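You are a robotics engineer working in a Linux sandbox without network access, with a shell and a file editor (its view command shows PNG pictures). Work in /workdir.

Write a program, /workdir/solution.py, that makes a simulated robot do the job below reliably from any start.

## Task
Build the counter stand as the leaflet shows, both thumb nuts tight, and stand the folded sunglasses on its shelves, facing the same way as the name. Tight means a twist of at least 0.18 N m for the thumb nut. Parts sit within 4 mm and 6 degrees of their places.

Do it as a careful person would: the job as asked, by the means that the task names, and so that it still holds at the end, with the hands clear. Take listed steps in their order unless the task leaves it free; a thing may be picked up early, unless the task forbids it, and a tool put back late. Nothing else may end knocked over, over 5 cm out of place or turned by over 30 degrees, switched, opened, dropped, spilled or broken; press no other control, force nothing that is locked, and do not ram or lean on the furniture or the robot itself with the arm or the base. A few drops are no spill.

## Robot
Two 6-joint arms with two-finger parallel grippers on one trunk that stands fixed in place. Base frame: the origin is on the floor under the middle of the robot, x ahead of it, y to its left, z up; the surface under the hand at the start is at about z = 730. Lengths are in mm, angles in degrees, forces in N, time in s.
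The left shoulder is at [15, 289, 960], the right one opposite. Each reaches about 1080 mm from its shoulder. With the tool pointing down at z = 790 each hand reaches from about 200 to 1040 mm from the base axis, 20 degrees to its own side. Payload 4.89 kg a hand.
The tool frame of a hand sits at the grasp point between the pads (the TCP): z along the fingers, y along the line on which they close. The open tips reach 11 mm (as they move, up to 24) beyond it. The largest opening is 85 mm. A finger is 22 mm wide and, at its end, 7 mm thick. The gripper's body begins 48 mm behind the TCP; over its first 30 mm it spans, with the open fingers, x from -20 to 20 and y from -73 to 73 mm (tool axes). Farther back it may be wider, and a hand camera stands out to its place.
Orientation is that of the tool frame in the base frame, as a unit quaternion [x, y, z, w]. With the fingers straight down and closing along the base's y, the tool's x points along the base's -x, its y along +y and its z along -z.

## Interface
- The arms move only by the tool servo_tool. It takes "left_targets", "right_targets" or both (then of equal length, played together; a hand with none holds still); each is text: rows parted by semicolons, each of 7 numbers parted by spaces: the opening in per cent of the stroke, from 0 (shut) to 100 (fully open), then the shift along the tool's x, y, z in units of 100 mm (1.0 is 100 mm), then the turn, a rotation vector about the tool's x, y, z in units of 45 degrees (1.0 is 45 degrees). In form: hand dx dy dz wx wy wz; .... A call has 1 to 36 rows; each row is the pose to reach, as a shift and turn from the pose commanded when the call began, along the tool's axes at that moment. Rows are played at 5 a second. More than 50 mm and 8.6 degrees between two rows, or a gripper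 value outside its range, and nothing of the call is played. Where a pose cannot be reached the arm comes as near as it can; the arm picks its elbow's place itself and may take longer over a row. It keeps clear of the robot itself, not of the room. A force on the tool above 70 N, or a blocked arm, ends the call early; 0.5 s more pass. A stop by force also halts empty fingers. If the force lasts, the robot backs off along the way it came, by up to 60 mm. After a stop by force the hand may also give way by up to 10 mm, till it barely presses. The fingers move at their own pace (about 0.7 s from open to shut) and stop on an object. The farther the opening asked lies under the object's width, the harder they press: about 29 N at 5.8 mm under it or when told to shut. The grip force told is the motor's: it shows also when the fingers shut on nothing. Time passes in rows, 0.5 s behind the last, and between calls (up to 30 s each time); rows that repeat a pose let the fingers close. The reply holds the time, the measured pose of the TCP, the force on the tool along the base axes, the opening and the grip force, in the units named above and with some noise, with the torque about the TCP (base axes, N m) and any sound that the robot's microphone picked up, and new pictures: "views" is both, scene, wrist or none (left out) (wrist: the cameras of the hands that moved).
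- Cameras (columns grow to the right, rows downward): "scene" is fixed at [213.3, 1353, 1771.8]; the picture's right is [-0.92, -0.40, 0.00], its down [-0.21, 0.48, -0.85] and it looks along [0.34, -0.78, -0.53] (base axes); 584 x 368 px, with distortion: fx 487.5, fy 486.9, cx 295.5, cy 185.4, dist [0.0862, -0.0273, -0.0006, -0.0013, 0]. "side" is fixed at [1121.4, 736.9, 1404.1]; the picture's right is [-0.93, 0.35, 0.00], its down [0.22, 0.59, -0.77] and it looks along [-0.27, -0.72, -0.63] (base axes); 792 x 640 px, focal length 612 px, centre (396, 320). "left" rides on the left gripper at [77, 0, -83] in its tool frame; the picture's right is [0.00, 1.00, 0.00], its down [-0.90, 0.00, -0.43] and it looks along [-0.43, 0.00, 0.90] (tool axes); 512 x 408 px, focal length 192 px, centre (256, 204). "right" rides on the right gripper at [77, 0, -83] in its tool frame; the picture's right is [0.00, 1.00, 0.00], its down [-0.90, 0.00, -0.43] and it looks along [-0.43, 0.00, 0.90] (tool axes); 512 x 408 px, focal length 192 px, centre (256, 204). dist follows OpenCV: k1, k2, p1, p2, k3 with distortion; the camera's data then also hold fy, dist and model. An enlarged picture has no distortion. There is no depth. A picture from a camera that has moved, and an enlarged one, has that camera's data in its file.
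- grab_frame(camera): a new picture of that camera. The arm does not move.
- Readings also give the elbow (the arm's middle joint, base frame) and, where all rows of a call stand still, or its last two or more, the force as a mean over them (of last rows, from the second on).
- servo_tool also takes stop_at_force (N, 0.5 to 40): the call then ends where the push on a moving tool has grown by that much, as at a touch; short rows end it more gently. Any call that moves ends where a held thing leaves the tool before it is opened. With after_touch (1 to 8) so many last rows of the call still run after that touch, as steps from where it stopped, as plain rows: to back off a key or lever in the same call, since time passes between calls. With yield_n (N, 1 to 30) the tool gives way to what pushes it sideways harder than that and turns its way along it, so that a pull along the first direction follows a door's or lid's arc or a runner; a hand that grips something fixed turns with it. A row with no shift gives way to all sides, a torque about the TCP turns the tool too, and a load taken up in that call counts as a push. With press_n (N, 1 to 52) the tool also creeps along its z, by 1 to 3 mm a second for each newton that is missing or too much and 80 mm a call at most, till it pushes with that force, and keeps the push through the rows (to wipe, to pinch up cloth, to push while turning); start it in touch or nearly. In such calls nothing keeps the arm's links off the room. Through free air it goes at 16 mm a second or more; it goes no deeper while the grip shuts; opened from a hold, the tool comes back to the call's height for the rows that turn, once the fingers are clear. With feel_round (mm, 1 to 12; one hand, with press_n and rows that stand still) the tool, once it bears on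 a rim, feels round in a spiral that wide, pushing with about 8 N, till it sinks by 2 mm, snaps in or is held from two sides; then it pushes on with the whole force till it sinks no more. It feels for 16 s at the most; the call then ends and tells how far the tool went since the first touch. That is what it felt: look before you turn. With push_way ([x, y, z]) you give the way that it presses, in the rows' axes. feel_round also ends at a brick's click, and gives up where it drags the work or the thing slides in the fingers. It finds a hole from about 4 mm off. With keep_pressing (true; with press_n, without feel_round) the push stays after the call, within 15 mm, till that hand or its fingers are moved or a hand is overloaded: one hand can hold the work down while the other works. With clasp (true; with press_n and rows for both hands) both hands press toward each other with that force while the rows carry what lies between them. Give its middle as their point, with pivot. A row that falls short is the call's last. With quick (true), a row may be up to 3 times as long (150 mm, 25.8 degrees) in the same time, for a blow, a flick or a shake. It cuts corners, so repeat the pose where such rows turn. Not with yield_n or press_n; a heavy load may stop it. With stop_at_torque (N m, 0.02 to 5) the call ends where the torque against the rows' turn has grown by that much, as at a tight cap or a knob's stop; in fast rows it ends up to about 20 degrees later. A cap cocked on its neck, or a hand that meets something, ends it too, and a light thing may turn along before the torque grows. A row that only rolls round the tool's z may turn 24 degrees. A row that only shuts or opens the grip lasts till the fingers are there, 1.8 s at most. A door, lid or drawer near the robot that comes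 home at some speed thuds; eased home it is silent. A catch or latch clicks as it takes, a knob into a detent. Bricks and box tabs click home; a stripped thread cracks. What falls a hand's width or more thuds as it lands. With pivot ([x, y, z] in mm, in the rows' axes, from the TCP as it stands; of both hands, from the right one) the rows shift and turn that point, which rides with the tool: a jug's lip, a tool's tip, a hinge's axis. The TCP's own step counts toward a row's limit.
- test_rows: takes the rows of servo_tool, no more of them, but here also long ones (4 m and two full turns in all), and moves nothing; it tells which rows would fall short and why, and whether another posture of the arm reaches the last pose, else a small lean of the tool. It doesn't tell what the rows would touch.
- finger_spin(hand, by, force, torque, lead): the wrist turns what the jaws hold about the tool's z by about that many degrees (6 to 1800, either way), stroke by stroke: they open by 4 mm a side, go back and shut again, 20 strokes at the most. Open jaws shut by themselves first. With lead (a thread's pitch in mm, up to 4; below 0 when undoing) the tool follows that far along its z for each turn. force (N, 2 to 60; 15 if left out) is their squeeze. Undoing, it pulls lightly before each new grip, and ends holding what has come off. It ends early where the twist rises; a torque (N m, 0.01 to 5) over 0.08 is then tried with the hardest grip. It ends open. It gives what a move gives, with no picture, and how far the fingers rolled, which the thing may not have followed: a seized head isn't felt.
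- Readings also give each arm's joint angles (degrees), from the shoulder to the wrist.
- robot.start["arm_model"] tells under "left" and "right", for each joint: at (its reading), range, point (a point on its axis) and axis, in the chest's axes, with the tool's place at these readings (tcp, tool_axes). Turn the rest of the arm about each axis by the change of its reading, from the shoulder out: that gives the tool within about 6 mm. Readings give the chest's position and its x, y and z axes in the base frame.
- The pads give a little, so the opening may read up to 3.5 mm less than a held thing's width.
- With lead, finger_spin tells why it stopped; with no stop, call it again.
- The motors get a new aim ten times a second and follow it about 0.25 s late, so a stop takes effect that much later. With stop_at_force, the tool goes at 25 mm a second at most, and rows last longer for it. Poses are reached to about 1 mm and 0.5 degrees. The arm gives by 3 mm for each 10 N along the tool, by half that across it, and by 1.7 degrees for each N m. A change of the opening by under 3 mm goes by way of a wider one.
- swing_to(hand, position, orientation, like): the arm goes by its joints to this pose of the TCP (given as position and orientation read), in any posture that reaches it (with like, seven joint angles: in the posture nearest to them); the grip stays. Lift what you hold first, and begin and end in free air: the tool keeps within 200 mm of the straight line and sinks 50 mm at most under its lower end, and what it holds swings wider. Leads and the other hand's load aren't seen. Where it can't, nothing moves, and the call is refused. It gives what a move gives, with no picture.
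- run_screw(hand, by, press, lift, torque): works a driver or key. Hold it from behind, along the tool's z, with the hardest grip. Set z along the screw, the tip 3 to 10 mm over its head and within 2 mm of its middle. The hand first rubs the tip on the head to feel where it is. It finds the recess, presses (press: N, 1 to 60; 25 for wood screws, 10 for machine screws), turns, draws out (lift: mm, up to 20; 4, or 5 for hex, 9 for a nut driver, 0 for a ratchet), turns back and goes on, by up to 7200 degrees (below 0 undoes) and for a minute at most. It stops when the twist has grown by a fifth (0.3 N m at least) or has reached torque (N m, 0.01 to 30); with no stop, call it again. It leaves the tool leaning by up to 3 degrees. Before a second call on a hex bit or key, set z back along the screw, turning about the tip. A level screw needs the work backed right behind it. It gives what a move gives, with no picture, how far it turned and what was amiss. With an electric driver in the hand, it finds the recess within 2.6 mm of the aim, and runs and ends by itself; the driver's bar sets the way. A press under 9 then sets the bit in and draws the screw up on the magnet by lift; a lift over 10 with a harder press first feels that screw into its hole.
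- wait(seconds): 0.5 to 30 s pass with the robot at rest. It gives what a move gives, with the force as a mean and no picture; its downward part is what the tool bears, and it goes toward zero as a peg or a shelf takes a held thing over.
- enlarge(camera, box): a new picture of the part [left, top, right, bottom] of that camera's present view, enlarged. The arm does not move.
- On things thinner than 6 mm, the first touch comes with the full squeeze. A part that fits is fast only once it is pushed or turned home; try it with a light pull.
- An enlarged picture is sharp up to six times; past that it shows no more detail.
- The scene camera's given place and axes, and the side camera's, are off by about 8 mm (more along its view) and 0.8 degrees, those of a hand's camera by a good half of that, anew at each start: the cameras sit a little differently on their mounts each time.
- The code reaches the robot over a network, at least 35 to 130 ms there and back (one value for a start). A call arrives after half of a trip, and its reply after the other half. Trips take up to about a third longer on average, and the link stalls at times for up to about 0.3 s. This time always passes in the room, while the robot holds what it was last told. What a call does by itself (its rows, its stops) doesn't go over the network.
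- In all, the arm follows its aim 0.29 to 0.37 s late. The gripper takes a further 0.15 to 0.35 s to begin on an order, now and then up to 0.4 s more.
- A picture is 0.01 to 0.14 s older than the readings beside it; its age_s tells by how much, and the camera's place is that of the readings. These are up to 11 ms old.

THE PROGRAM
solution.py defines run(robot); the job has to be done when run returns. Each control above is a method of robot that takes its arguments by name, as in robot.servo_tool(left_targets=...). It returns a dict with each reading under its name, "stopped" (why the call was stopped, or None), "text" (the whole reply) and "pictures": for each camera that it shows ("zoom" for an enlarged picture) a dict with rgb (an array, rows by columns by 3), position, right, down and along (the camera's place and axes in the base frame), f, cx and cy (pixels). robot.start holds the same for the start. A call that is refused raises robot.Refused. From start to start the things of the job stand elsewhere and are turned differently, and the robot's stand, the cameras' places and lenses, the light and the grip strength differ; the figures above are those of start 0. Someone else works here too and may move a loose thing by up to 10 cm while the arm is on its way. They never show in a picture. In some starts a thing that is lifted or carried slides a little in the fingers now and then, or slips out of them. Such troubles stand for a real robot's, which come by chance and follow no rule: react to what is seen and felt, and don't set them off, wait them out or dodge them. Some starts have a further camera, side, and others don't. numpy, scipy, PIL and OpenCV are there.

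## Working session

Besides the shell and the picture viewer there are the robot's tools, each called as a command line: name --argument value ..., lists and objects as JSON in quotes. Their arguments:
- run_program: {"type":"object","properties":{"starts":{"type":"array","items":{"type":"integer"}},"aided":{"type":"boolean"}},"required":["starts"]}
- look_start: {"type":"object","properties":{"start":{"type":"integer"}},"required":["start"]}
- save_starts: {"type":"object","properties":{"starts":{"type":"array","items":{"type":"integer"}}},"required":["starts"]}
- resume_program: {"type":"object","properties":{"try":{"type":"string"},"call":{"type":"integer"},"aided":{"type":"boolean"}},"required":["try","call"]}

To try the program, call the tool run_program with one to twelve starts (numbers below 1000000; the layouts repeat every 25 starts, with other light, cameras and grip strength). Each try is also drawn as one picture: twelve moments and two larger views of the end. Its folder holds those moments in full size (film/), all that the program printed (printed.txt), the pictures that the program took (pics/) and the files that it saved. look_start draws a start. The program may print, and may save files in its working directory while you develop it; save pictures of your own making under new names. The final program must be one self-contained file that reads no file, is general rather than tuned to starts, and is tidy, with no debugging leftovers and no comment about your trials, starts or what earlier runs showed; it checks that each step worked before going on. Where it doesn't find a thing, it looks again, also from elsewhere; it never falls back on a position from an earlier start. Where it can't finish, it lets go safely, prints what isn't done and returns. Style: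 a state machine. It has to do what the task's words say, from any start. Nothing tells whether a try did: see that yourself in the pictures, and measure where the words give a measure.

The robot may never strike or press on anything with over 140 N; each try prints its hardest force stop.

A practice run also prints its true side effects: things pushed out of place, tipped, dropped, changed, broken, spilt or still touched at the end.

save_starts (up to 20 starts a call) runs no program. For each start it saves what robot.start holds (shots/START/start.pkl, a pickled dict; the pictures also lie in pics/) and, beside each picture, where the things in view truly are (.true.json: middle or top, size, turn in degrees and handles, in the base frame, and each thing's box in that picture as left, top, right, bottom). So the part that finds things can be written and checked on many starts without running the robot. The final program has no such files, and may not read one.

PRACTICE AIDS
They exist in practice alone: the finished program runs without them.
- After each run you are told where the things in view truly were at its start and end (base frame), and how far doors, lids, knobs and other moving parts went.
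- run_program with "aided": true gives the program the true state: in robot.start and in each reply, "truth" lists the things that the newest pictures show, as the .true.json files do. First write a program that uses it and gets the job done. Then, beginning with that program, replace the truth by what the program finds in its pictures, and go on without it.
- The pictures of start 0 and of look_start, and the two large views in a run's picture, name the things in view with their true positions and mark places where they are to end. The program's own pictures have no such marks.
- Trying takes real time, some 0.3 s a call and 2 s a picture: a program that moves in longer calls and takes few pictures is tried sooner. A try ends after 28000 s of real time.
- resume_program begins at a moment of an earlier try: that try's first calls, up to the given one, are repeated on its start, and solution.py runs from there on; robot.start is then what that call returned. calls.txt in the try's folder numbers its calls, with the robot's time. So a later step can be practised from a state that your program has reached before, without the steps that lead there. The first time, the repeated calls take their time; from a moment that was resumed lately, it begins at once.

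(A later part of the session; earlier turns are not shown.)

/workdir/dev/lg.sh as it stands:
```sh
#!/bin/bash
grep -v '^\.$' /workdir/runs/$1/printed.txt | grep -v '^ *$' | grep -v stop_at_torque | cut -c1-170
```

run_program --starts '[312,313,314,315,316,317,318,319,320,321,322,323]' --aided true

```text
start 312: the program ran to its end; ended at 1450 s after 713 calls; force stops 0; side effects: none; picture: runs/025_start312/film.png
truly, at the start (base frame, mm): concrete foot middle [846.0, 35.0, 748.0], turned -89.0 degrees; short maple post middle [701.0, 360.0, 787.0], turned -70.0 degrees; small shelf middle [751.0, -281.0, 740.0], turned 71.0 degrees; sample sunglasses middle [697.0, 101.0, 752.0], turned -110.0 degrees; long maple post middle [732.0, 275.0, 814.0], turned -70.0 degrees; small shelf middle [938.0, -301.0, 740.0], turned -96.0 degrees; sample sunglasses middle [636.0, -98.0, 751.0], turned -94.0 degrees; grooved upright middle [772.0, 385.0, 825.0], turned -70.0 degrees; grooved upright middle [803.0, 301.0, 825.0], turned 110.0 degrees; mirror panel middle [861.0, 370.0, 801.0], turned -70.0 degrees; name board middle [1103.0, -280.0, 746.0], turned -56.0 degrees; thumb nut middle [640.0, -319.0, 738.0], turned -57.0 degrees; thumb nut middle [866.0, -365.0, 738.0], turned 95.0 degrees; orange sample sunglasses left temple middle [707.0, 101.0, 757.0], turned to 88.0 degrees (shut 88.0, open 0.0); orange sample sunglasses right temple middle [709.0, 92.0, 757.0], turned to 87.6 degrees (shut 88.0, open 0.0); white sample sunglasses right temple middle [650.0, -103.0, 756.0], turned to 87.6 degrees (shut 88.0, open 0.0)
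truly, at the end (base frame, mm): concrete foot middle [846.0, 35.0, 748.0], turned -89.0 degrees; short maple post middle [838.0, 123.0, 789.0], turned -89.0 degrees; small shelf middle [817.0, -54.0, 873.0], turned -88.0 degrees; sample sunglasses middle [797.0, 121.0, 835.0], turned -87.0 degrees; long maple post middle [840.0, -53.0, 816.0], turned -89.0 degrees; small shelf middle [817.0, 122.0, 818.0], turned -88.0 degrees; sample sunglasses middle [797.0, -55.0, 889.0], turned -87.0 degrees; grooved upright middle [895.0, -27.0, 827.0], turned 91.0 degrees; grooved upright middle [894.0, 97.0, 827.0], turned -89.0 degrees; mirror panel middle [895.0, 35.0, 831.0], turned -90.0 degrees; name board middle [894.0, 36.0, 920.0], turned -89.0 degrees; thumb nut middle [837.0, 123.0, 836.0], turned -4.0 degrees; thumb nut middle [838.0, -53.0, 891.0], turned -157.0 degrees
truly, parts that move: orange sample sunglasses left temple turns from 88 (shut) to 0 (open) degrees: 88 at the start, 88 to 88 on the way, 88 at the end; orange sample sunglasses right temple turns from 88 (shut) to 0 (open) degrees: 87.6 at the start, 87.6 to 88 on the way, 87.6 at the end; white sample sunglasses right temple turns from 88 (shut) to 0 (open) degrees: 87.6 at the start, 87.6 to 88 on the way, 87.6 at the end; white sample sunglasses left temple turns from 88 (shut) to 0 (open) degrees: 88 at the start, 88 to 88 on the way, 88 at the end
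                                                                                                                                                                                                                                                                                                                                                                                                                                                                                                                                                                                                                                                                                                                                                                                                                                                                                                                                                                                                                                                                                                                                                                                                                                                                                                                                                                                                                                                                                                                                                                                                                                                                                                                                                                                                                                                                                                                                                                                                                                                                                                                                                                                                                                                         
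t=1450 done 12/12 rss 212 cpu 292
764 mount: the upright slipped out of the hand
764 recover upright
770 search upright
979 mount: the right arm finds no free way
979 recover upright
979 mount: the right arm finds no free way
979 recover upright
979 mount: the right arm finds no free way
979 recover upright
979 put_back upright

start 313: the program ran to its end; ended at 1155 s after 594 calls; force stops 0; side effects: none; picture: runs/025_start313/film.png
truly, at the start (base frame, mm): concrete foot middle [852.0, -59.0, 748.0], turned -91.0 degrees; short maple post middle [767.0, 261.0, 787.0], turned -67.0 degrees; small shelf middle [748.0, -479.0, 740.0], turned -5.0 degrees; sample sunglasses middle [714.0, -53.0, 752.0], turned -86.0 degrees; long maple post middle [802.0, 179.0, 814.0], turned -67.0 degrees; small shelf middle [1050.0, -390.0, 740.0], turned -111.0 degrees; sample sunglasses middle [664.0, -154.0, 751.0], turned -103.0 degrees; grooved upright middle [836.0, 291.0, 825.0], turned -67.0 degrees; grooved upright middle [871.0, 208.0, 825.0], turned 113.0 degrees; mirror panel middle [926.0, 279.0, 801.0], turned -67.0 degrees; name board middle [1037.0, -149.0, 746.0], turned 72.0 degrees; thumb nut middle [840.0, -333.0, 738.0], turned -179.0 degrees; thumb nut middle [723.0, -366.0, 738.0], turned 132.0 degrees; white sample sunglasses right temple middle [677.0, -161.0, 756.0], turned to 87.6 degrees (shut 88.0, open 0.0); white sample sunglasses left temple middle [674.0, -152.0, 756.0], turned to 88.0 degrees (shut 88.0, open 0.0); drilled block middle [851.0, 248.0, 743.0], turned -67.0 degrees
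truly, at the end (base frame, mm): concrete foot middle [852.0, -59.0, 748.0], turned -91.0 degrees; short maple post middle [847.0, 29.0, 789.0], turned -91.0 degrees; small shelf middle [825.0, 29.0, 818.0], turned -92.0 degrees; sample sunglasses middle [805.0, 31.0, 835.0], turned -92.0 degrees; long maple post middle [843.0, -147.0, 816.0], turned -91.0 degrees; small shelf middle [821.0, -147.0, 873.0], turned -91.0 degrees; sample sunglasses middle [800.0, -146.0, 889.0], turned -91.0 degrees; grooved upright middle [902.0, 2.0, 827.0], turned -91.0 degrees; grooved upright middle [899.0, -122.0, 827.0], turned 89.0 degrees; mirror panel middle [901.0, -61.0, 831.0], turned -91.0 degrees; name board middle [900.0, -60.0, 920.0], turned -92.0 degrees; thumb nut middle [846.0, 29.0, 836.0], turned 179.0 degrees; thumb nut middle [841.0, -147.0, 891.0], turned 110.0 degrees
truly, parts that move: white sample sunglasses right temple turns from 88 (shut) to 0 (open) degrees: 87.6 at the start, 87.6 to 87.9 on the way, 87.6 at the end; white sample sunglasses left temple turns from 88 (shut) to 0 (open) degrees: 88 at the start, 88 to 88 on the way, 88 at the end; orange sample sunglasses left temple turns from 88 (shut) to 0 (open) degrees: 88 at the start, 88 to 88 on the way, 88 at the end; orange sample sunglasses right temple turns from 88 (shut) to 0 (open) degrees: 87.6 at the start, 87.6 to 87.6 on the way, 87.6 at the end
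                                                                                                                                                                                                                                                                                                                                                                                                                                                                                                                                                                                                                                                                                                                                                                                                                                                                                                                                                                                                                                                                                                                                                                                                                                                                                                                                                                                                                                                                                                                                                                                                                                                                                                                                                                                                                                                                                                                                                                                                                                                                                                                                                                                                                                                                                                                                                                                                                                                                                                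                                                                 
t=1155 done 12/12 rss 213 cpu 207

start 314: the program ran to its end; ended at 1249 s after 650 calls; force stops 0; side effects: none; picture: runs/025_start314/film.png
truly, at the start (base frame, mm): concrete foot middle [836.0, -34.0, 748.0], turned 80.0 degrees; short maple post middle [762.0, 294.0, 787.0], turned -73.0 degrees; small shelf middle [778.0, -378.0, 740.0], turned -107.0 degrees; sample sunglasses middle [664.0, 87.0, 752.0], turned -80.0 degrees; long maple post middle [788.0, 207.0, 814.0], turned -73.0 degrees; small shelf middle [1021.0, -56.0, 740.0], turned -60.0 degrees; sample sunglasses middle [706.0, -146.0, 751.0], turned -85.0 degrees; grooved upright middle [834.0, 315.0, 825.0], turned -73.0 degrees; grooved upright middle [860.0, 229.0, 825.0], turned 107.0 degrees; mirror panel middle [922.0, 294.0, 801.0], turned -73.0 degrees; name board middle [1032.0, -299.0, 746.0], turned -85.0 degrees; thumb nut middle [682.0, -440.0, 738.0], turned -27.0 degrees; thumb nut middle [916.0, -264.0, 738.0], turned 154.0 degrees; orange sample sunglasses left temple middle [672.0, 92.0, 757.0], turned to 88.0 degrees (shut 88.0, open 0.0); white sample sunglasses right temple middle [721.0, -149.0, 756.0], turned to 87.6 degrees (shut 88.0, open 0.0); orange sample sunglasses right temple middle [678.0, 86.0, 757.0], turned to 87.6 degrees (shut 88.0, open 0.0)
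truly, at the end (base frame, mm): concrete foot middle [836.0, -34.0, 748.0], turned 80.0 degrees; short maple post middle [827.0, -122.0, 789.0], turned -100.0 degrees; small shelf middle [849.0, -126.0, 818.0], turned 79.0 degrees; sample sunglasses middle [868.0, -129.0, 835.0], turned 80.0 degrees; long maple post middle [860.0, 51.0, 816.0], turned 170.0 degrees; small shelf middle [882.0, 48.0, 873.0], turned 79.0 degrees; sample sunglasses middle [903.0, 43.0, 889.0], turned 81.0 degrees; grooved upright middle [778.0, -87.0, 827.0], turned 80.0 degrees; grooved upright middle [800.0, 36.0, 827.0], turned -100.0 degrees; mirror panel middle [790.0, -25.0, 831.0], turned -101.0 degrees; name board middle [790.0, -25.0, 920.0], turned 80.0 degrees; thumb nut middle [829.0, -122.0, 836.0], turned -159.0 degrees; thumb nut middle [862.0, 51.0, 891.0], turned -179.0 degrees
truly, parts that move: orange sample sunglasses left temple turns from 88 (shut) to 0 (open) degrees: 88 at the start, 88 to 88 on the way, 88 at the end; white sample sunglasses right temple turns from 88 (shut) to 0 (open) degrees: 87.6 at the start, 87.6 to 88 on the way, 87.6 at the end; orange sample sunglasses right temple turns from 88 (shut) to 0 (open) degrees: 87.6 at the start, 87.6 to 88 on the way, 87.6 at the end; white sample sunglasses left temple turns from 88 (shut) to 0 (open) degrees: 88 at the start, 88 to 88 on the way, 88 at the end
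                                                                                                                                                                                                                                                                                                                                                                                                                                                                                                                                                                                                                                                                                                                                                                                                                                                                                                                                                                                                                                                                                                                                                                                                                                                                                                                                                                                                                                                                                                                                                                                                                                                                                                                                                                                                                                                                                                                                                                                                                                                                                                                                                                                                                                                                                                                                                                                                                                                                                              
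t=1249 done 12/12 rss 210 cpu 193
1122 take: the right hand met something
1122 recover white glasses

start 315: the program ran to its end; ended at 1162 s after 594 calls; force stops 0; side effects: none; picture: runs/025_start315/film.png
truly, at the start (base frame, mm): concrete foot middle [893.0, -100.0, 748.0], turned -78.0 degrees; short maple post middle [697.0, 288.0, 787.0], turned -93.0 degrees; small shelf middle [765.0, -440.0, 740.0], turned -58.0 degrees; sample sunglasses middle [733.0, 62.0, 752.0], turned -77.0 degrees; long maple post middle [692.0, 199.0, 814.0], turned -93.0 degrees; small shelf middle [951.0, -414.0, 740.0], turned -105.0 degrees; sample sunglasses middle [678.0, -145.0, 751.0], turned -130.0 degrees; grooved upright middle [772.0, 284.0, 825.0], turned -93.0 degrees; grooved upright middle [767.0, 195.0, 825.0], turned 87.0 degrees; mirror panel middle [848.0, 235.0, 801.0], turned -93.0 degrees; name board middle [1099.0, -220.0, 746.0], turned -156.0 degrees; thumb nut middle [725.0, -268.0, 738.0], turned -16.0 degrees; thumb nut middle [673.0, -311.0, 738.0], turned 138.0 degrees; orange sample sunglasses left temple middle [741.0, 68.0, 757.0], turned to 88.0 degrees (shut 88.0, open 0.0); orange sample sunglasses right temple middle [747.0, 62.0, 757.0], turned to 87.6 degrees (shut 88.0, open 0.0); drilled block middle [766.0, 240.0, 743.0], turned -93.0 degrees
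truly, at the end (base frame, mm): concrete foot middle [893.0, -100.0, 748.0], turned -78.0 degrees; short maple post middle [867.0, -15.0, 789.0], turned -168.0 degrees; small shelf middle [883.0, -192.0, 873.0], turned -78.0 degrees; sample sunglasses middle [826.0, -25.0, 835.0], turned -78.0 degrees; long maple post middle [904.0, -187.0, 816.0], turned -78.0 degrees; small shelf middle [846.0, -20.0, 818.0], turned -78.0 degrees; sample sunglasses middle [863.0, -196.0, 889.0], turned -77.0 degrees; grooved upright middle [926.0, -29.0, 827.0], turned -77.0 degrees; grooved upright middle [953.0, -150.0, 827.0], turned 102.0 degrees; mirror panel middle [940.0, -89.0, 831.0], turned -78.0 degrees; name board middle [940.0, -89.0, 920.0], turned -77.0 degrees; thumb nut middle [903.0, -188.0, 891.0], turned -56.0 degrees; thumb nut middle [866.0, -15.0, 836.0], turned -163.0 degrees
truly, parts that move: orange sample sunglasses left temple turns from 88 (shut) to 0 (open) degrees: 88 at the start, 88 to 88 on the way, 88 at the end; orange sample sunglasses right temple turns from 88 (shut) to 0 (open) degrees: 87.6 at the start, 87.6 to 87.6 on the way, 87.6 at the end; white sample sunglasses right temple turns from 88 (shut) to 0 (open) degrees: 87.6 at the start, 87.6 to 88 on the way, 87.6 at the end; white sample sunglasses left temple turns from 88 (shut) to 0 (open) degrees: 88 at the start, 88 to 88 on the way, 88 at the end
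                                                                                                                                                                                                                                                                                                                                                                                                                                                                                                                                                                                                                                                                                                                                                                                                                                                                                                                                                                                                                                                                                                                                                                                                                                                                                                                                                                                                                                                                                                                                                                                                                                                                                                                                                                                                                                                                                                                                                                                                                                                                                                                                                                                                                                                                                                                                                                                                                                                                                                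                                                                 
t=1162 done 12/12 rss 212 cpu 185

start 316: the program ran to its end; ended at 1149 s after 614 calls; force stops 0; side effects: none; picture: runs/025_start316/film.png
truly, at the start (base frame, mm): concrete foot middle [822.0, 32.0, 748.0], turned -101.0 degrees; short maple post middle [756.0, 418.0, 787.0], turned -107.0 degrees; small shelf middle [1040.0, -257.0, 740.0], turned -19.0 degrees; sample sunglasses middle [658.0, 61.0, 752.0], turned -59.0 degrees; long maple post middle [730.0, 332.0, 814.0], turned -107.0 degrees; small shelf middle [824.0, -283.0, 740.0], turned -86.0 degrees; sample sunglasses middle [675.0, -116.0, 751.0], turned -77.0 degrees; grooved upright middle [828.0, 396.0, 825.0], turned -107.0 degrees; grooved upright middle [802.0, 310.0, 825.0], turned 73.0 degrees; mirror panel middle [890.0, 331.0, 801.0], turned -107.0 degrees; name board middle [1022.0, -82.0, 746.0], turned -64.0 degrees; thumb nut middle [673.0, -244.0, 738.0], turned 36.0 degrees; thumb nut middle [883.0, -437.0, 738.0], turned -110.0 degrees; white sample sunglasses right temple middle [689.0, -117.0, 756.0], turned to 87.6 degrees (shut 88.0, open 0.0); white sample sunglasses left temple middle [682.0, -110.0, 756.0], turned to 88.0 degrees (shut 88.0, open 0.0); orange sample sunglasses left temple middle [663.0, 69.0, 757.0], turned to 88.0 degrees (shut 88.0, open 0.0)
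truly, at the end (base frame, mm): concrete foot middle [822.0, 32.0, 748.0], turned -101.0 degrees; short maple post middle [833.0, 119.0, 789.0], turned -101.0 degrees; small shelf middle [775.0, -49.0, 873.0], turned -102.0 degrees; sample sunglasses middle [791.0, 128.0, 835.0], turned -101.0 degrees; long maple post middle [797.0, -53.0, 816.0], turned 169.0 degrees; small shelf middle [812.0, 123.0, 818.0], turned -101.0 degrees; sample sunglasses middle [755.0, -44.0, 889.0], turned -100.0 degrees; grooved upright middle [881.0, 83.0, 827.0], turned -101.0 degrees; grooved upright middle [857.0, -39.0, 827.0], turned 78.0 degrees; mirror panel middle [869.0, 22.0, 831.0], turned 79.0 degrees; name board middle [869.0, 21.0, 920.0], turned -101.0 degrees; thumb nut middle [832.0, 120.0, 836.0], turned 91.0 degrees; thumb nut middle [795.0, -53.0, 891.0], turned -127.0 degrees
truly, parts that move: white sample sunglasses right temple turns from 88 (shut) to 0 (open) degrees: 87.6 at the start, 87.6 to 88 on the way, 87.6 at the end; white sample sunglasses left temple turns from 88 (shut) to 0 (open) degrees: 88 at the start, 88 to 88 on the way, 88 at the end; orange sample sunglasses left temple turns from 88 (shut) to 0 (open) degrees: 88 at the start, 88 to 88 on the way, 88 at the end; orange sample sunglasses right temple turns from 88 (shut) to 0 (open) degrees: 87.6 at the start, 87.6 to 88 on the way, 87.6 at the end
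                                                                                                                                                                                                                                                                                                                                                                                                                                                                                                                                                                                                                                                                                                                                                                                                                                                                                                                                                                                                                                                                                                                                                                                                                                                                                                                                                                                                                                                                                                                                                                                                                                                                                                                                                                                                                                                                                                                                                                                                                                                                                                                                                                                                                                                                                                                                                                                                                                                                                                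                                                                 
t=1149 done 12/12 rss 219 cpu 205

start 317: the program ran to its end; ended at 1342 s after 735 calls; force stops 0; side effects: none; picture: runs/025_start317/film.png
truly, at the start (base frame, mm): concrete foot middle [938.0, -152.0, 748.0], turned 177.0 degrees; short maple post middle [758.0, 99.0, 787.0], turned -64.0 degrees; small shelf middle [790.0, -474.0, 740.0], turned 90.0 degrees; sample sunglasses middle [644.0, -11.0, 752.0], turned -102.0 degrees; long maple post middle [798.0, 19.0, 814.0], turned -64.0 degrees; small shelf middle [941.0, -404.0, 740.0], turned -77.0 degrees; sample sunglasses middle [679.0, -246.0, 751.0], turned -81.0 degrees; grooved upright middle [825.0, 132.0, 825.0], turned -64.0 degrees; grooved upright middle [865.0, 52.0, 825.0], turned 116.0 degrees; mirror panel middle [916.0, 127.0, 801.0], turned -64.0 degrees; name board middle [1078.0, -375.0, 746.0], turned -90.0 degrees; thumb nut middle [708.0, -497.0, 738.0], turned -26.0 degrees; thumb nut middle [728.0, -201.0, 738.0], turned 39.0 degrees; white sample sunglasses right temple middle [693.0, -247.0, 756.0], turned to 87.6 degrees (shut 88.0, open 0.0); white sample sunglasses left temple middle [687.0, -240.0, 756.0], turned to 88.0 degrees (shut 88.0, open 0.0); orange sample sunglasses left temple middle [654.0, -9.0, 757.0], turned to 88.0 degrees (shut 88.0, open 0.0)
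truly, at the end (base frame, mm): concrete foot middle [938.0, -152.0, 748.0], turned 177.0 degrees; short maple post middle [1026.0, -150.0, 789.0], turned -93.0 degrees; small shelf middle [1027.0, -128.0, 818.0], turned 178.0 degrees; sample sunglasses middle [1029.0, -105.0, 835.0], turned 178.0 degrees; long maple post middle [851.0, -141.0, 816.0], turned 177.0 degrees; small shelf middle [852.0, -119.0, 873.0], turned 177.0 degrees; sample sunglasses middle [853.0, -98.0, 889.0], turned 178.0 degrees; grooved upright middle [998.0, -203.0, 827.0], turned 177.0 degrees; grooved upright middle [874.0, -197.0, 827.0], turned -3.0 degrees; mirror panel middle [936.0, -200.0, 831.0], turned 177.0 degrees; name board middle [935.0, -200.0, 920.0], turned 177.0 degrees; thumb nut middle [1026.0, -148.0, 836.0], turned 50.0 degrees; thumb nut middle [851.0, -139.0, 891.0], turned 83.0 degrees
truly, parts that move: white sample sunglasses right temple turns from 88 (shut) to 0 (open) degrees: 87.6 at the start, 87.6 to 88 on the way, 87.6 at the end; white sample sunglasses left temple turns from 88 (shut) to 0 (open) degrees: 88 at the start, 88 to 88 on the way, 88 at the end; orange sample sunglasses left temple turns from 88 (shut) to 0 (open) degrees: 88 at the start, 88 to 88 on the way, 88 at the end; orange sample sunglasses right temple turns from 88 (shut) to 0 (open) degrees: 87.6 at the start, 87.6 to 88 on the way, 87.6 at the end
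                                                                                                                                                                                                                                                                                                                                                                                                                                                                                                                                                                                                                                                                                                                                                                                                                                                                                                                                                                                                                                                                                                                                                                                                                                                                                                                                                                                                                                                                                                                                                                                                                                                                                                                                                                                                                                                                                                                                                                                                                                                                                                                                                                                                                                                                                                                                                                                                                                                                                          
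t=1342 done 12/12 rss 210 cpu 209
265 take: the shelf is no longer between the fingers
265 recover shelf

start 318: the program ran to its end; ended at 1160 s after 595 calls; force stops 0; side effects: none; picture: runs/025_start318/film.png
truly, at the start (base frame, mm): concrete foot middle [865.0, -101.0, 748.0], turned -94.0 degrees; short maple post middle [816.0, 304.0, 787.0], turned -98.0 degrees; small shelf middle [1068.0, -219.0, 740.0], turned -5.0 degrees; sample sunglasses middle [681.0, 18.0, 752.0], turned -85.0 degrees; long maple post middle [803.0, 215.0, 814.0], turned -98.0 degrees; small shelf middle [759.0, -548.0, 740.0], turned -101.0 degrees; sample sunglasses middle [654.0, -237.0, 751.0], turned -80.0 degrees; grooved upright middle [890.0, 293.0, 825.0], turned -98.0 degrees; grooved upright middle [877.0, 204.0, 825.0], turned 82.0 degrees; mirror panel middle [961.0, 237.0, 801.0], turned -98.0 degrees; name board middle [1023.0, -403.0, 746.0], turned -127.0 degrees; thumb nut middle [731.0, -75.0, 738.0], turned 55.0 degrees; thumb nut middle [721.0, -304.0, 738.0], turned 9.0 degrees; white sample sunglasses right temple middle [669.0, -239.0, 756.0], turned to 87.6 degrees (shut 88.0, open 0.0); white sample sunglasses left temple middle [662.0, -232.0, 756.0], turned to 88.0 degrees (shut 88.0, open 0.0); orange sample sunglasses right temple middle [695.0, 15.0, 757.0], turned to 87.6 degrees (shut 88.0, open 0.0)
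truly, at the end (base frame, mm): concrete foot middle [865.0, -101.0, 748.0], turned -94.0 degrees; short maple post middle [864.0, -12.0, 789.0], turned -94.0 degrees; small shelf middle [829.0, -186.0, 873.0], turned -94.0 degrees; sample sunglasses middle [821.0, -9.0, 835.0], turned -93.0 degrees; long maple post middle [851.0, -188.0, 816.0], turned 176.0 degrees; small shelf middle [843.0, -10.0, 818.0], turned -94.0 degrees; sample sunglasses middle [809.0, -184.0, 889.0], turned -93.0 degrees; grooved upright middle [917.0, -42.0, 827.0], turned -94.0 degrees; grooved upright middle [909.0, -166.0, 827.0], turned 86.0 degrees; mirror panel middle [913.0, -104.0, 831.0], turned -94.0 degrees; name board middle [913.0, -103.0, 920.0], turned -94.0 degrees; thumb nut middle [849.0, -188.0, 891.0], turned 88.0 degrees; thumb nut middle [863.0, -12.0, 836.0], turned 58.0 degrees
truly, parts that move: white sample sunglasses right temple turns from 88 (shut) to 0 (open) degrees: 87.6 at the start, 87.6 to 88 on the way, 87.6 at the end; white sample sunglasses left temple turns from 88 (shut) to 0 (open) degrees: 88 at the start, 88 to 88 on the way, 88 at the end; orange sample sunglasses right temple turns from 88 (shut) to 0 (open) degrees: 87.6 at the start, 87.6 to 88 on the way, 87.6 at the end; orange sample sunglasses left temple turns from 88 (shut) to 0 (open) degrees: 88 at the start, 88 to 88 on the way, 88 at the end
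                                                                                                                                                                                                                                                                                                                                                                                                                                                                                                                                                                                                                                                                                                                                                                                                                                                                                                                                                                                                                                                                                                                                                                                                                                                                                                                                                                                                                                                                                                                                                                                                                                                                                                                                                                                                                                                                                                                                                                                                                                                                                                                                                                                                                                                                                                                                                                                                                                                                                                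                                                                 
t=1160 done 12/12 rss 213 cpu 200

start 319: the program ran to its end; ended at 1146 s after 607 calls; force stops 0; side effects: none; picture: runs/025_start319/film.png
truly, at the start (base frame, mm): concrete foot middle [825.0, 22.0, 748.0], turned -92.0 degrees; short maple post middle [719.0, 422.0, 787.0], turned -114.0 degrees; small shelf middle [1002.0, -97.0, 740.0], turned 12.0 degrees; sample sunglasses middle [699.0, 84.0, 752.0], turned -97.0 degrees; long maple post middle [682.0, 340.0, 814.0], turned -114.0 degrees; small shelf middle [1047.0, -292.0, 740.0], turned 90.0 degrees; sample sunglasses middle [669.0, -126.0, 751.0], turned -127.0 degrees; grooved upright middle [787.0, 391.0, 825.0], turned -114.0 degrees; grooved upright middle [750.0, 309.0, 825.0], turned 66.0 degrees; mirror panel middle [840.0, 318.0, 801.0], turned -114.0 degrees; name board middle [921.0, -334.0, 746.0], turned 127.0 degrees; thumb nut middle [640.0, 147.0, 738.0], turned -128.0 degrees; thumb nut middle [788.0, -266.0, 738.0], turned -108.0 degrees; orange sample sunglasses left temple middle [709.0, 86.0, 757.0], turned to 88.0 degrees (shut 88.0, open 0.0); drilled block middle [766.0, 352.0, 743.0], turned -114.0 degrees; orange sample sunglasses right temple middle [713.0, 78.0, 757.0], turned to 87.6 degrees (shut 88.0, open 0.0)
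truly, at the end (base frame, mm): concrete foot middle [825.0, 22.0, 748.0], turned -92.0 degrees; short maple post middle [820.0, 111.0, 789.0], turned -92.0 degrees; small shelf middle [792.0, -65.0, 873.0], turned -92.0 degrees; sample sunglasses middle [778.0, 112.0, 835.0], turned -91.0 degrees; long maple post middle [814.0, -65.0, 816.0], turned 178.0 degrees; small shelf middle [799.0, 112.0, 818.0], turned -92.0 degrees; sample sunglasses middle [771.0, -64.0, 889.0], turned -91.0 degrees; grooved upright middle [874.0, 83.0, 827.0], turned -92.0 degrees; grooved upright middle [870.0, -41.0, 827.0], turned 88.0 degrees; mirror panel middle [873.0, 21.0, 831.0], turned 88.0 degrees; name board middle [872.0, 21.0, 920.0], turned -92.0 degrees; thumb nut middle [819.0, 111.0, 836.0], turned 154.0 degrees; thumb nut middle [812.0, -65.0, 891.0], turned 172.0 degrees
truly, parts that move: orange sample sunglasses left temple turns from 88 (shut) to 0 (open) degrees: 88 at the start, 88 to 88 on the way, 88 at the end; orange sample sunglasses right temple turns from 88 (shut) to 0 (open) degrees: 87.6 at the start, 87.6 to 88 on the way, 87.6 at the end; white sample sunglasses right temple turns from 88 (shut) to 0 (open) degrees: 87.6 at the start, 87.6 to 87.9 on the way, 87.6 at the end; white sample sunglasses left temple turns from 88 (shut) to 0 (open) degrees: 88 at the start, 88 to 88 on the way, 88 at the end
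                                                                                                                                                                                                                                                                                                                                                                                                                                                                                                                                                                                                                                                                                                                                                                                                                                                                                                                                                                                                                                                                                                                                                                                                                                                                                                                                                                                                                                                                                                                                                                                                                                                                                                                                                                                                                                                                                                                                                                                                                                                                                                                                                                                                                                                                                                                                                                                                                                                                                                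                                                                 
t=1146 done 12/12 rss 206 cpu 195

start 320: the program ran to its end; ended at 1189 s after 602 calls; force stops 0; side effects: none; picture: runs/025_start320/film.png
truly, at the start (base frame, mm): concrete foot middle [842.0, -26.0, 748.0], turned -92.0 degrees; short maple post middle [684.0, 345.0, 787.0], turned -63.0 degrees; small shelf middle [1003.0, -6.0, 740.0], turned 88.0 degrees; sample sunglasses middle [635.0, 68.0, 752.0], turned -88.0 degrees; long maple post middle [724.0, 264.0, 814.0], turned -63.0 degrees; small shelf middle [777.0, -383.0, 740.0], turned 78.0 degrees; sample sunglasses middle [677.0, -12.0, 751.0], turned -84.0 degrees; grooved upright middle [751.0, 378.0, 825.0], turned -63.0 degrees; grooved upright middle [791.0, 298.0, 825.0], turned 117.0 degrees; mirror panel middle [842.0, 373.0, 801.0], turned -63.0 degrees; name board middle [1009.0, -194.0, 746.0], turned 124.0 degrees; thumb nut middle [734.0, 21.0, 738.0], turned 91.0 degrees; thumb nut middle [649.0, -266.0, 738.0], turned 174.0 degrees; white sample sunglasses right temple middle [692.0, -14.0, 756.0], turned to 87.6 degrees (shut 88.0, open 0.0); white sample sunglasses left temple middle [685.0, -7.0, 756.0], turned to 88.0 degrees (shut 88.0, open 0.0); drilled block middle [769.0, 336.0, 743.0], turned -63.0 degrees
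truly, at the end (base frame, mm): concrete foot middle [842.0, -26.0, 748.0], turned -92.0 degrees; short maple post middle [838.0, 63.0, 789.0], turned -92.0 degrees; small shelf middle [809.0, -113.0, 873.0], turned -92.0 degrees; sample sunglasses middle [795.0, 64.0, 835.0], turned -93.0 degrees; long maple post middle [831.0, -113.0, 816.0], turned -92.0 degrees; small shelf middle [816.0, 63.0, 818.0], turned -92.0 degrees; sample sunglasses middle [788.0, -111.0, 889.0], turned -91.0 degrees; grooved upright middle [892.0, 34.0, 827.0], turned -92.0 degrees; grooved upright middle [887.0, -89.0, 827.0], turned 88.0 degrees; mirror panel middle [889.0, -28.0, 831.0], turned -92.0 degrees; name board middle [889.0, -28.0, 920.0], turned -92.0 degrees; thumb nut middle [836.0, 63.0, 836.0], turned 122.0 degrees; thumb nut middle [829.0, -113.0, 891.0], turned -114.0 degrees
truly, parts that move: white sample sunglasses right temple turns from 88 (shut) to 0 (open) degrees: 87.6 at the start, 87.6 to 88 on the way, 87.6 at the end; white sample sunglasses left temple turns from 88 (shut) to 0 (open) degrees: 88 at the start, 88 to 88 on the way, 88 at the end; orange sample sunglasses right temple turns from 88 (shut) to 0 (open) degrees: 87.6 at the start, 87.5 to 87.6 on the way, 87.5 at the end; orange sample sunglasses left temple turns from 88 (shut) to 0 (open) degrees: 88 at the start, 88 to 88 on the way, 88 at the end
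                                                                                                                                                                                                                                                                                                                                                                                                                                                                                                                                                                                                                                                                                                                                                                                                                                                                                                                                                                                                                                                                                                                                                                                                                                                                                                                                                                                                                                                                                                                                                                                                                                                                                                                                                                                                                                                                                                                                                                                                                                                                                                                                                                                                                                                                                                                                                                                                                                                                                                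                                                                 
t=1189 done 12/12 rss 209 cpu 204

start 321: the program ran to its end; ended at 1562 s after 700 calls; force stops 0; side effects: none; picture: runs/025_start321/film.png
truly, at the start (base frame, mm): concrete foot middle [859.0, -79.0, 748.0], turned -92.0 degrees; short maple post middle [784.0, 283.0, 787.0], turned -78.0 degrees; small shelf middle [1051.0, -166.0, 740.0], turned 14.0 degrees; sample sunglasses middle [671.0, -4.0, 752.0], turned -76.0 degrees; long maple post middle [802.0, 195.0, 814.0], turned -78.0 degrees; small shelf middle [858.0, -347.0, 740.0], turned 93.0 degrees; sample sunglasses middle [742.0, -313.0, 751.0], turned -95.0 degrees; grooved upright middle [858.0, 298.0, 825.0], turned -78.0 degrees; grooved upright middle [876.0, 210.0, 825.0], turned 102.0 degrees; mirror panel middle [944.0, 270.0, 801.0], turned -78.0 degrees; name board middle [800.0, -534.0, 746.0], turned -44.0 degrees; thumb nut middle [749.0, -181.0, 738.0], turned 154.0 degrees; thumb nut middle [681.0, -314.0, 738.0], turned 48.0 degrees; white sample sunglasses left temple middle [751.0, -310.0, 756.0], turned to 88.0 degrees (shut 88.0, open 0.0); white sample sunglasses right temple middle [756.0, -319.0, 756.0], turned to 87.6 degrees (shut 88.0, open 0.0); orange sample sunglasses left temple middle [678.0, 1.0, 757.0], turned to 88.0 degrees (shut 88.0, open 0.0)
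truly, at the end (base frame, mm): concrete foot middle [859.0, -79.0, 748.0], turned -92.0 degrees; short maple post middle [855.0, 10.0, 789.0], turned 178.0 degrees; small shelf middle [826.0, -166.0, 873.0], turned -92.0 degrees; sample sunglasses middle [813.0, 11.0, 835.0], turned -91.0 degrees; long maple post middle [848.0, -167.0, 816.0], turned -2.0 degrees; small shelf middle [834.0, 10.0, 818.0], turned -92.0 degrees; sample sunglasses middle [805.0, -165.0, 889.0], turned -90.0 degrees; grooved upright middle [909.0, -18.0, 827.0], turned -92.0 degrees; grooved upright middle [904.0, -142.0, 827.0], turned 88.0 degrees; mirror panel middle [906.0, -80.0, 831.0], turned -92.0 degrees; name board middle [906.0, -81.0, 920.0], turned -92.0 degrees; thumb nut middle [846.0, -167.0, 891.0], turned -170.0 degrees; thumb nut middle [854.0, 10.0, 836.0], turned 86.0 degrees
truly, parts that move: white sample sunglasses left temple turns from 88 (shut) to 0 (open) degrees: 88 at the start, 88 to 88 on the way, 88 at the end; white sample sunglasses right temple turns from 88 (shut) to 0 (open) degrees: 87.6 at the start, 87.6 to 88 on the way, 87.6 at the end; orange sample sunglasses left temple turns from 88 (shut) to 0 (open) degrees: 88 at the start, 88 to 88 on the way, 88 at the end; orange sample sunglasses right temple turns from 88 (shut) to 0 (open) degrees: 87.6 at the start, 87.6 to 88 on the way, 87.6 at the end
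                                                                                                                                                                                                                                                                                                                                                                                                                                                                                                                                                                                                                                                                                                                                                                                                                                                                                                                                                                                                                                                                                                                                                                                                                                                                                                                                                                                                                                                                                                                                                                                                                                                                                                                                                                                                                                                                                                                                                                                                                                                                                                                                                                                                                                                                                                                                         
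t=1562 done 12/12 rss 214 cpu 364
341 put_down heard: thud
341 put_down: the shelf slipped out of the hand
341 recover shelf
347 search shelf
960 mount: the upright slipped out of the hand
960 recover upright
965 search upright
1178 put_back upright

start 322: the program ran to its end; ended at 1106 s after 562 calls; force stops 0; side effects: none; picture: runs/025_start322/film.png
truly, at the start (base frame, mm): concrete foot middle [827.0, -128.0, 748.0], turned 89.0 degrees; short maple post middle [859.0, 307.0, 787.0], turned -128.0 degrees; small shelf middle [1095.0, -220.0, 740.0], turned 84.0 degrees; sample sunglasses middle [715.0, 58.0, 752.0], turned -101.0 degrees; long maple post middle [803.0, 236.0, 814.0], turned -128.0 degrees; small shelf middle [871.0, -409.0, 740.0], turned -100.0 degrees; sample sunglasses middle [695.0, -146.0, 751.0], turned -117.0 degrees; grooved upright middle [918.0, 261.0, 825.0], turned -128.0 degrees; grooved upright middle [862.0, 190.0, 825.0], turned 52.0 degrees; mirror panel middle [952.0, 177.0, 801.0], turned -128.0 degrees; name board middle [968.0, -367.0, 746.0], turned -90.0 degrees; thumb nut middle [637.0, 4.0, 738.0], turned -44.0 degrees; thumb nut middle [676.0, -422.0, 738.0], turned -108.0 degrees; orange sample sunglasses left temple middle [725.0, 60.0, 757.0], turned to 88.0 degrees (shut 88.0, open 0.0); orange sample sunglasses right temple middle [728.0, 52.0, 757.0], turned to 87.6 degrees (shut 88.0, open 0.0); white sample sunglasses right temple middle [706.0, -156.0, 756.0], turned to 87.6 degrees (shut 88.0, open 0.0)
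truly, at the end (base frame, mm): concrete foot middle [827.0, -128.0, 748.0], turned 89.0 degrees; short maple post middle [833.0, -216.0, 789.0], turned -91.0 degrees; small shelf middle [858.0, -40.0, 873.0], turned 90.0 degrees; sample sunglasses middle [875.0, -216.0, 835.0], turned 90.0 degrees; long maple post middle [836.0, -40.0, 816.0], turned 179.0 degrees; small shelf middle [855.0, -216.0, 818.0], turned 89.0 degrees; sample sunglasses middle [878.0, -39.0, 889.0], turned 90.0 degrees; grooved upright middle [778.0, -189.0, 827.0], turned 90.0 degrees; grooved upright middle [780.0, -66.0, 827.0], turned -91.0 degrees; mirror panel middle [779.0, -127.0, 831.0], turned 89.0 degrees; name board middle [780.0, -128.0, 920.0], turned 89.0 degrees; thumb nut middle [838.0, -40.0, 891.0], turned 117.0 degrees; thumb nut middle [835.0, -216.0, 836.0], turned 174.0 degrees
truly, parts that move: orange sample sunglasses left temple turns from 88 (shut) to 0 (open) degrees: 88 at the start, 88 to 88 on the way, 88 at the end; orange sample sunglasses right temple turns from 88 (shut) to 0 (open) degrees: 87.6 at the start, 87.6 to 88 on the way, 87.6 at the end; white sample sunglasses right temple turns from 88 (shut) to 0 (open) degrees: 87.6 at the start, 87.6 to 88 on the way, 87.6 at the end; white sample sunglasses left temple turns from 88 (shut) to 0 (open) degrees: 88 at the start, 88 to 88 on the way, 88 at the end
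                                                                                                                                                                                                                                                                                                                                                                                                                                                                                                                                                                                                                                                                                                                                                                                                                                                                                                                                                                                                                                                                                                                                                                                                                                                                                                                                                                                                                                                                                                                                                                                                                                                                                                                                                                                                                                                                                                                                                                                                                                                                                                                                                                                                                                                                                                                                                                                                                                                                                                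                                                                 
t=1106 done 12/12 rss 202 cpu 177

start 323: the program ran to its end; ended at 1139 s after 578 calls; force stops 0; side effects: none; picture: runs/025_start323/film.png
truly, at the start (base frame, mm): concrete foot middle [833.0, -170.0, 748.0], turned -95.0 degrees; short maple post middle [767.0, 176.0, 787.0], turned -87.0 degrees; small shelf middle [692.0, -604.0, 740.0], turned 84.0 degrees; sample sunglasses middle [679.0, -42.0, 752.0], turned -122.0 degrees; long maple post middle [772.0, 86.0, 814.0], turned -87.0 degrees; small shelf middle [760.0, -449.0, 740.0], turned -14.0 degrees; sample sunglasses middle [710.0, -282.0, 751.0], turned -83.0 degrees; grooved upright middle [841.0, 180.0, 825.0], turned -87.0 degrees; grooved upright middle [847.0, 90.0, 825.0], turned 93.0 degrees; mirror panel middle [922.0, 140.0, 801.0], turned -87.0 degrees; name board middle [1044.0, -300.0, 746.0], turned 177.0 degrees; thumb nut middle [1002.0, -523.0, 738.0], turned 41.0 degrees; thumb nut middle [642.0, -252.0, 738.0], turned -82.0 degrees; white sample sunglasses right temple middle [724.0, -284.0, 756.0], turned to 87.6 degrees (shut 88.0, open 0.0); white sample sunglasses left temple middle [718.0, -277.0, 756.0], turned to 88.0 degrees (shut 88.0, open 0.0); drilled block middle [841.0, 135.0, 743.0], turned -87.0 degrees
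truly, at the end (base frame, mm): concrete foot middle [833.0, -170.0, 748.0], turned -95.0 degrees; short maple post middle [834.0, -81.0, 789.0], turned -5.0 degrees; small shelf middle [795.0, -255.0, 873.0], turned -95.0 degrees; sample sunglasses middle [792.0, -78.0, 835.0], turned -96.0 degrees; long maple post middle [817.0, -257.0, 816.0], turned -5.0 degrees; small shelf middle [813.0, -79.0, 818.0], turned -96.0 degrees; sample sunglasses middle [774.0, -252.0, 889.0], turned -95.0 degrees; grooved upright middle [886.0, -112.0, 827.0], turned -95.0 degrees; grooved upright middle [875.0, -235.0, 827.0], turned 85.0 degrees; mirror panel middle [881.0, -173.0, 831.0], turned -95.0 degrees; name board middle [881.0, -174.0, 920.0], turned -95.0 degrees; thumb nut middle [815.0, -257.0, 891.0], turned 173.0 degrees; thumb nut middle [833.0, -81.0, 836.0], turned -11.0 degrees; white sample sunglasses right temple middle [787.0, -257.0, 895.0], turned to 87.6 degrees (shut 88.0, open 0.0); white sample sunglasses left temple middle [783.0, -249.0, 894.0], turned to 88.0 degrees (shut 88.0, open 0.0)
truly, parts that move: white sample sunglasses right temple turns from 88 (shut) to 0 (open) degrees: 87.6 at the start, 87.6 to 87.7 on the way, 87.6 at the end; white sample sunglasses left temple turns from 88 (shut) to 0 (open) degrees: 88 at the start, 88 to 88 on the way, 88 at the end; orange sample sunglasses left temple turns from 88 (shut) to 0 (open) degrees: 88 at the start, 88 to 88 on the way, 88 at the end; orange sample sunglasses right temple turns from 88 (shut) to 0 (open) degrees: 87.6 at the start, 87.6 to 88 on the way, 87.6 at the end
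                                                                                                                                                                                                                                                                                                                                                                                                                                                                                                                                                                                                                                                                                                                                                                                                                                                                                                                                                                                                                                                                                                                                                                                                                                                                                                                                                                                                                                                                                                                                                                                                                                                                                                                                                                                                                                                                                                                                                                                                                                                                                                                                                                                                                                                                                                                                                                                                                                                                                                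                                                                 
t=1139 done 12/12 rss 210 cpu 192
```

```bash
cd /workdir; dev/lg.sh 025_start312 | awk '/^ 76[0-9] /{f=1} /APPROACH mirror/{f=0} f' | cut -c1-140 | head -60; echo =======; dev/lg.sh 025_start321 | awk '/^ 96[0-9] /{f=1} /APPROACH mirror/{f=0} f' | grep -v markings | cut -c1-140 | head -60
```

```text
 762 MOUNT upright
       > the held thing left the tool; the commanded pose at [-278.5 -110.2  200.1] 18 F [-1.2  1.5 -0.6] tz -0.06 w 0.0 23.4 {}
mount: the upright slipped out of the hand
 764 RECOVER upright
 770 SEARCH upright
     #78 measure foot q0.90 a0.28 s0.18 shift [0.2 0.2 0. ] [ 0.  0. -0.] | true [-0.5  0.1 -0.2] yaw 0 tilt 0
     #79 measure block q0.77 a0.66 s1.69 shift [ 2.7 -0.4  0. ] [ 0.  0. -0.] | true [0.4 0.1 0. ] yaw 0 tilt 0
     #80 measure upright q0.32 a-0.16 s1.24 shift [ 1.  -2.4 -2.2] [ 1.9  1.1 -0.4] | true [ 35.  -80.3   3.2] yaw -179 tilt 0
     #81 find upright q0.71 a0.55 s0.79 at [986.1 331.2 741. ] up [ 0.7 -0.7  0.3] | true [-131.9  -97.3   55.7] yaw 89 tilt 0
     #82 measure upright q0.20 a-0.29 s2.67 shift [-0.1  0.2  0. ] [ 0. -0.  0.] | true [-131.8  -97.5   55.7] yaw 89 tilt 0
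     #83 find upright q0.84 a0.49 s2.01 at [606.  325.3 760.8] up [-0.  -1.   0.1] | true [ 2.2  1.2 -1.2] yaw 1 tilt 90
     plan upright left seat 0.3 spot (0, 0, 162) w 18 skew 0 lean 30 cpu 0
 848 APPROACH upright
     #84 measure upright q0.83 a0.43 s0.47 shift [-0.5 -0.9 -1.3] [ 0.7 -0.4 -0.1] | true [1.4 0.1 1.3] yaw 0 tilt 0
 882 TAKE upright
     #85 measure upright q0.84 a0.57 s0.48 shift [ 0.1 -0.   0.3] [-0.  -0.1  0.1] | true [1.4 0.1 1. ] yaw 0 tilt 0
     clasp w 18.2 29.2 F [-0.1  0.4  0.5]
     plan upright left seat 0.2 spot (0, 0, 162) w 18 skew 0 lean 30 cpu 0
 895 MOUNT upright
     #86 measure upright q0.76 a0.51 s1.45 shift [ 0.4 -0.1 -0.6] [ 0.3 -0.7  0.1] | true [-0.1  0.2  0.9] yaw 0 tilt 1
     #87 measure upright q0.75 a0.51 s1.45 shift [ 0.4 -0.1 -0.7] [ 0.3 -0.8  0.1] | true [-0.1  0.2  0.8] yaw 0 tilt 1
     #88 measure foot q0.94 a0.75 s0.49 shift [ 0.2 -0.3 -0.3] [-0.   0.   0.2] | true [-0.2  0.8  0.1] yaw 0 tilt 0
       > the force on the tool changed by as much as was  at [-0.2  0.3 -0.8] 0 F [ 1.  -0.5  1.4] tz 0.0 w 18.2 29.6 {'stop_at_force': 5}
 920 RELEASE upright
     #89 measure upright q0.84 a0.55 s1.33 shift [-0.6  1.  -1.2] [0.3 0.1 1.9] | true [-1.1 -0.5  1. ] yaw -2 tilt 0
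     plan upright left hand over 2.8 spot (0, 0, 90) w 18 skew 0 lean 75 cpu 1
 930 APPROACH upright
     #90 measure upright q0.88 a0.50 s0.96 shift [-0.1 -0.3 -0. ] [-0.   0.   0.2] | true [ 2.3  1.5 -1.2] yaw 0 tilt 90
 936 TAKE upright
     #91 measure upright q0.76 a0.43 s0.92 shift [-0.7  0.2 -0. ] [-0.  -0.   0.1] | true [ 3.   1.4 -1.2] yaw 0 tilt 90
     clasp w 17.9 30.0 F [ 0.1 -0.4 -0.1]
     plan upright left hand over 2.8 spot (0, 0, 90) w 18 skew 0 lean 75 cpu 1
 948 HAND_OVER upright
     #92 measure upright q0.87 a0.64 s1.54 shift [-3.1 -0.   1.9] [ 0.1  3.2 -0. ] | true [-0.   0.8  0.8] yaw 1 tilt 177
     #93 measure upright q0.88 a0.64 s1.54 shift [-3.2 -0.   1.9] [0.1 3.2 0. ] | true [-0.   0.8  0.7] yaw 1 tilt 177
     clasp w 18.2 29.6 F [-0.6 -1.1  0.5]
     plan upright right seat 0.1 spot (0, 0, 162) w 18 skew 0 lean 15 cpu 1
 979 MOUNT upright
mount: the right arm finds no free way
 979 RECOVER upright
     plan upright right seat 0.6 spot (0, 0, 162) w 18 skew 0 lean 15 cpu 0
 979 MOUNT upright
mount: the right arm finds no free way
 979 RECOVER upright
     plan upright right seat 1.1 spot (0, 0, 162) w 18 skew 0 lean 15 cpu 0
 979 MOUNT upright
mount: the right arm finds no free way
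 979 RECOVER upright
 979 PUT_BACK upright
     #94 measure upright q0.88 a0.73 s1.61 shift [-0.6 -0.2 -0.7] [ 0.1 -0.2  0.2] | true [-1.1 -0.1 -0. ] yaw 0 tilt 180
     #95 measure upright q0.92 a0.73 s1.61 shift [-0.6 -0.2 -0.8] [ 0.1 -0.2  0.2] | true [-1.  -0.1 -0.1] yaw 0 tilt 180
       > the force on the tool changed by as much as was   F [-0.5 -0.7  0.7] tz -0.01 w 18.2 29.4 {'stop_at_force': 2.5}
     plan upright right seat 0.4 spot (0, 0, 162) w 18 skew 0 lean 30 cpu 0
1013 APPROACH upright
     #96 measure upright q0.82 a0.71 s0.55 shift [-0.   0.2  0. ] [0.  0.  0.1] | true [ 0.  -0.2  0. ] yaw -0 tilt 180
1018 TAKE upright
     #97 measure upright q0.93 a0.81 s0.53 shift [ 0.1 -0.1  0. ] [0.  0.  0.1] | true [-0.  -0.1  0. ] yaw -0 tilt 180
     clasp w 18.0 30.3 F [ 0.1 -0.4 -0.9]
     plan upright right seat 0.2 spot (0, 0, 162) w 18 skew 0 lean 30 cpu 0
1031 MOUNT upright
=======
 960 RECOVER upright
 965 SEARCH upright
     #94 measure foot q0.76 a0.68 s0.75 shift [-0.2  0.   0. ] [-0.  -0.  -0.1] | true [-0.  -0.2  0. ] yaw 0 tilt 0
     #95 measure block q0.89 a0.79 s1.73 shift [ 2.7 -0.5  0. ] [0.  0.  0.3] | true [0.3 0.8 0. ] yaw -0 tilt 0
     #96 measure upright q0.12 a-0.38 s1.29 shift [-0.9  1.4 -0.1] [-2.6 -0.   0.3] | true [-124.1  -49.6  -65.7] yaw 170 tilt 103
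     #97 find upright q0.93 a0.57 s1.96 at [835.2 161.1 779. ] up [ 0.1 -1.  -0.2] | true [ 0.4  0.1 -0.7] yaw 179 tilt 103
     #98 measure upright q0.92 a0.63 s3.89 shift [0.1 0.2 0. ] [ 0.  -0.  -0.1] | true [ 0.3 -0.1 -0.7] yaw 180 tilt 103
     #99 find upright q0.93 a0.63 s3.91 at [835.3 161.2 778.9] up [-1.  -0.1 -0.2] | true [ 0.4 -0.3 -0.7] yaw -103 tilt 103
     plan upright left hand over 3.3 spot (0, 0, 105) w 18 skew 0 lean 105 cpu 2
1040 APPROACH upright
     #100 measure upright q0.94 a0.77 s0.95 shift [0.2 0.2 0. ] [-0.  0.  0.] | true [ 0.2 -0.4 -0.7] yaw -103 tilt 103
1074 TAKE upright
     #101 measure upright q0.98 a0.77 s0.72 shift [0.3 0.  0. ] [-0.   0.   0.1] | true [-0.1 -0.5 -0.7] yaw -103 tilt 103
     clasp w 17.9 40.9 F [0.8 0.  0.5]
     plan upright left hand over 3.3 spot (0, 0, 105) w 18 skew 0 lean 105 cpu 0
1088 HAND_OVER upright
     #102 measure upright q0.90 a0.62 s1.28 shift [0.1 0.1 0.5] [-0.   0.5  0.1] | true [-0.5  0.   0.1] yaw 90 tilt 1
     #103 measure upright q0.89 a0.62 s1.27 shift [0.1 0.1 0.5] [-0.   0.5  0.1] | true [-0.5  0.   0.1] yaw 90 tilt 1
     clasp w 17.9 40.9 F [0.6 0.3 0.3]
     plan upright right seat 0.1 spot (0, 0, 162) w 18 skew 0 lean 15 cpu 17
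1146 MOUNT upright
     #104 measure upright q0.82 a0.71 s1.53 shift [-0.6 -0.   0.8] [0.  0.4 0.1] | true [-0.1  0.5  0.6] yaw 90 tilt 0
     #105 measure upright q0.81 a0.71 s1.53 shift [-0.7 -0.   0.9] [0.  0.4 0.1] | true [-0.1  0.5  0.6] yaw 90 tilt 0
1157 IDENTIFY upright
     #106 measure upright q0.83 a0.71 s1.46 shift [ 0.4 -0.  -0.4] [ 0.  -0.1  0.1] | true [0.3 0.4 0.4] yaw 90 tilt 0
     #107 measure upright q0.83 a0.71 s1.46 shift [ 0.4 -0.  -0.4] [ 0.  -0.1  0.1] | true [0.2 0.4 0.4] yaw 90 tilt 0
1178 PUT_BACK upright
     #108 measure upright q0.96 a0.82 s1.48 shift [-0.2 -0.1  0.2] [0.  0.  0.1] | true [-0.3  0.3 -0. ] yaw -0 tilt 0
     #109 measure upright q0.97 a0.82 s1.48 shift [-0.2 -0.   0.2] [0.  0.  0.1] | true [-0.3  0.3 -0. ] yaw -0 tilt 0
       > the force on the tool changed by as much as was   F [-0.4 -0.7  1. ] tz 0.0 w 17.9 40.5 {'stop_at_force': 2.5}
     plan upright right seat 0.2 spot (0, 0, 162) w 18 skew 0 lean 15 cpu 0
1210 APPROACH upright
     #110 measure upright q0.99 a0.87 s0.73 shift [ 0.2 -0.5  0. ] [ 0.   0.  -0.1] | true [-0.2 -0.5  0. ] yaw 0 tilt 0
1215 TAKE upright
     #111 measure upright q0.98 a0.85 s0.75 shift [-0.  -0.2 -0. ] [0. 0. 0.] | true [-0.2 -0.3  0. ] yaw 0 tilt 0
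     clasp w 18.1 41.0 F [ 0.8 -0.4 -0.3]
     plan upright right seat 0.1 spot (0, 0, 162) w 18 skew 0 lean 15 cpu 0
1226 MOUNT upright
     #112 measure upright q0.98 a0.78 s1.56 shift [ 0.7 -0.1  1.5] [ 0.  -0.2 -0.3] | true [-0.5  0.2  0. ] yaw -0 tilt 0
     #113 measure upright q0.97 a0.79 s1.56 shift [ 0.7 -0.1  1.5] [ 0.  -0.2 -0.3] | true [-0.5  0.2  0.1] yaw -0 tilt 0
     #114 measure foot q1.00 a0.51 s0.49 shift [ 0.1  0.3 -0.1] [-0.  0.  0.] | true [ 0.1 -0.3  0.1] yaw 0 tilt 0
       > the force on the tool changed by as much as was  at [-0.1 -0.3 -0.2] -0 F [1.2 0.2 1.1] tz 0.0 w 18.1 40.9 {'stop_at_force': 5}
1250 RELEASE upright
     #115 measure upright q0.99 a0.79 s1.44 shift [ 0.1 -0.3 -0.1] [ 0.  -0.   0.6] | true [0.1 0.5 0.1] yaw -0 tilt 0
     plan mirror left hand over 3.8 spot (-44, 0, 70) w 4 skew 0 lean 45 cpu 6
```

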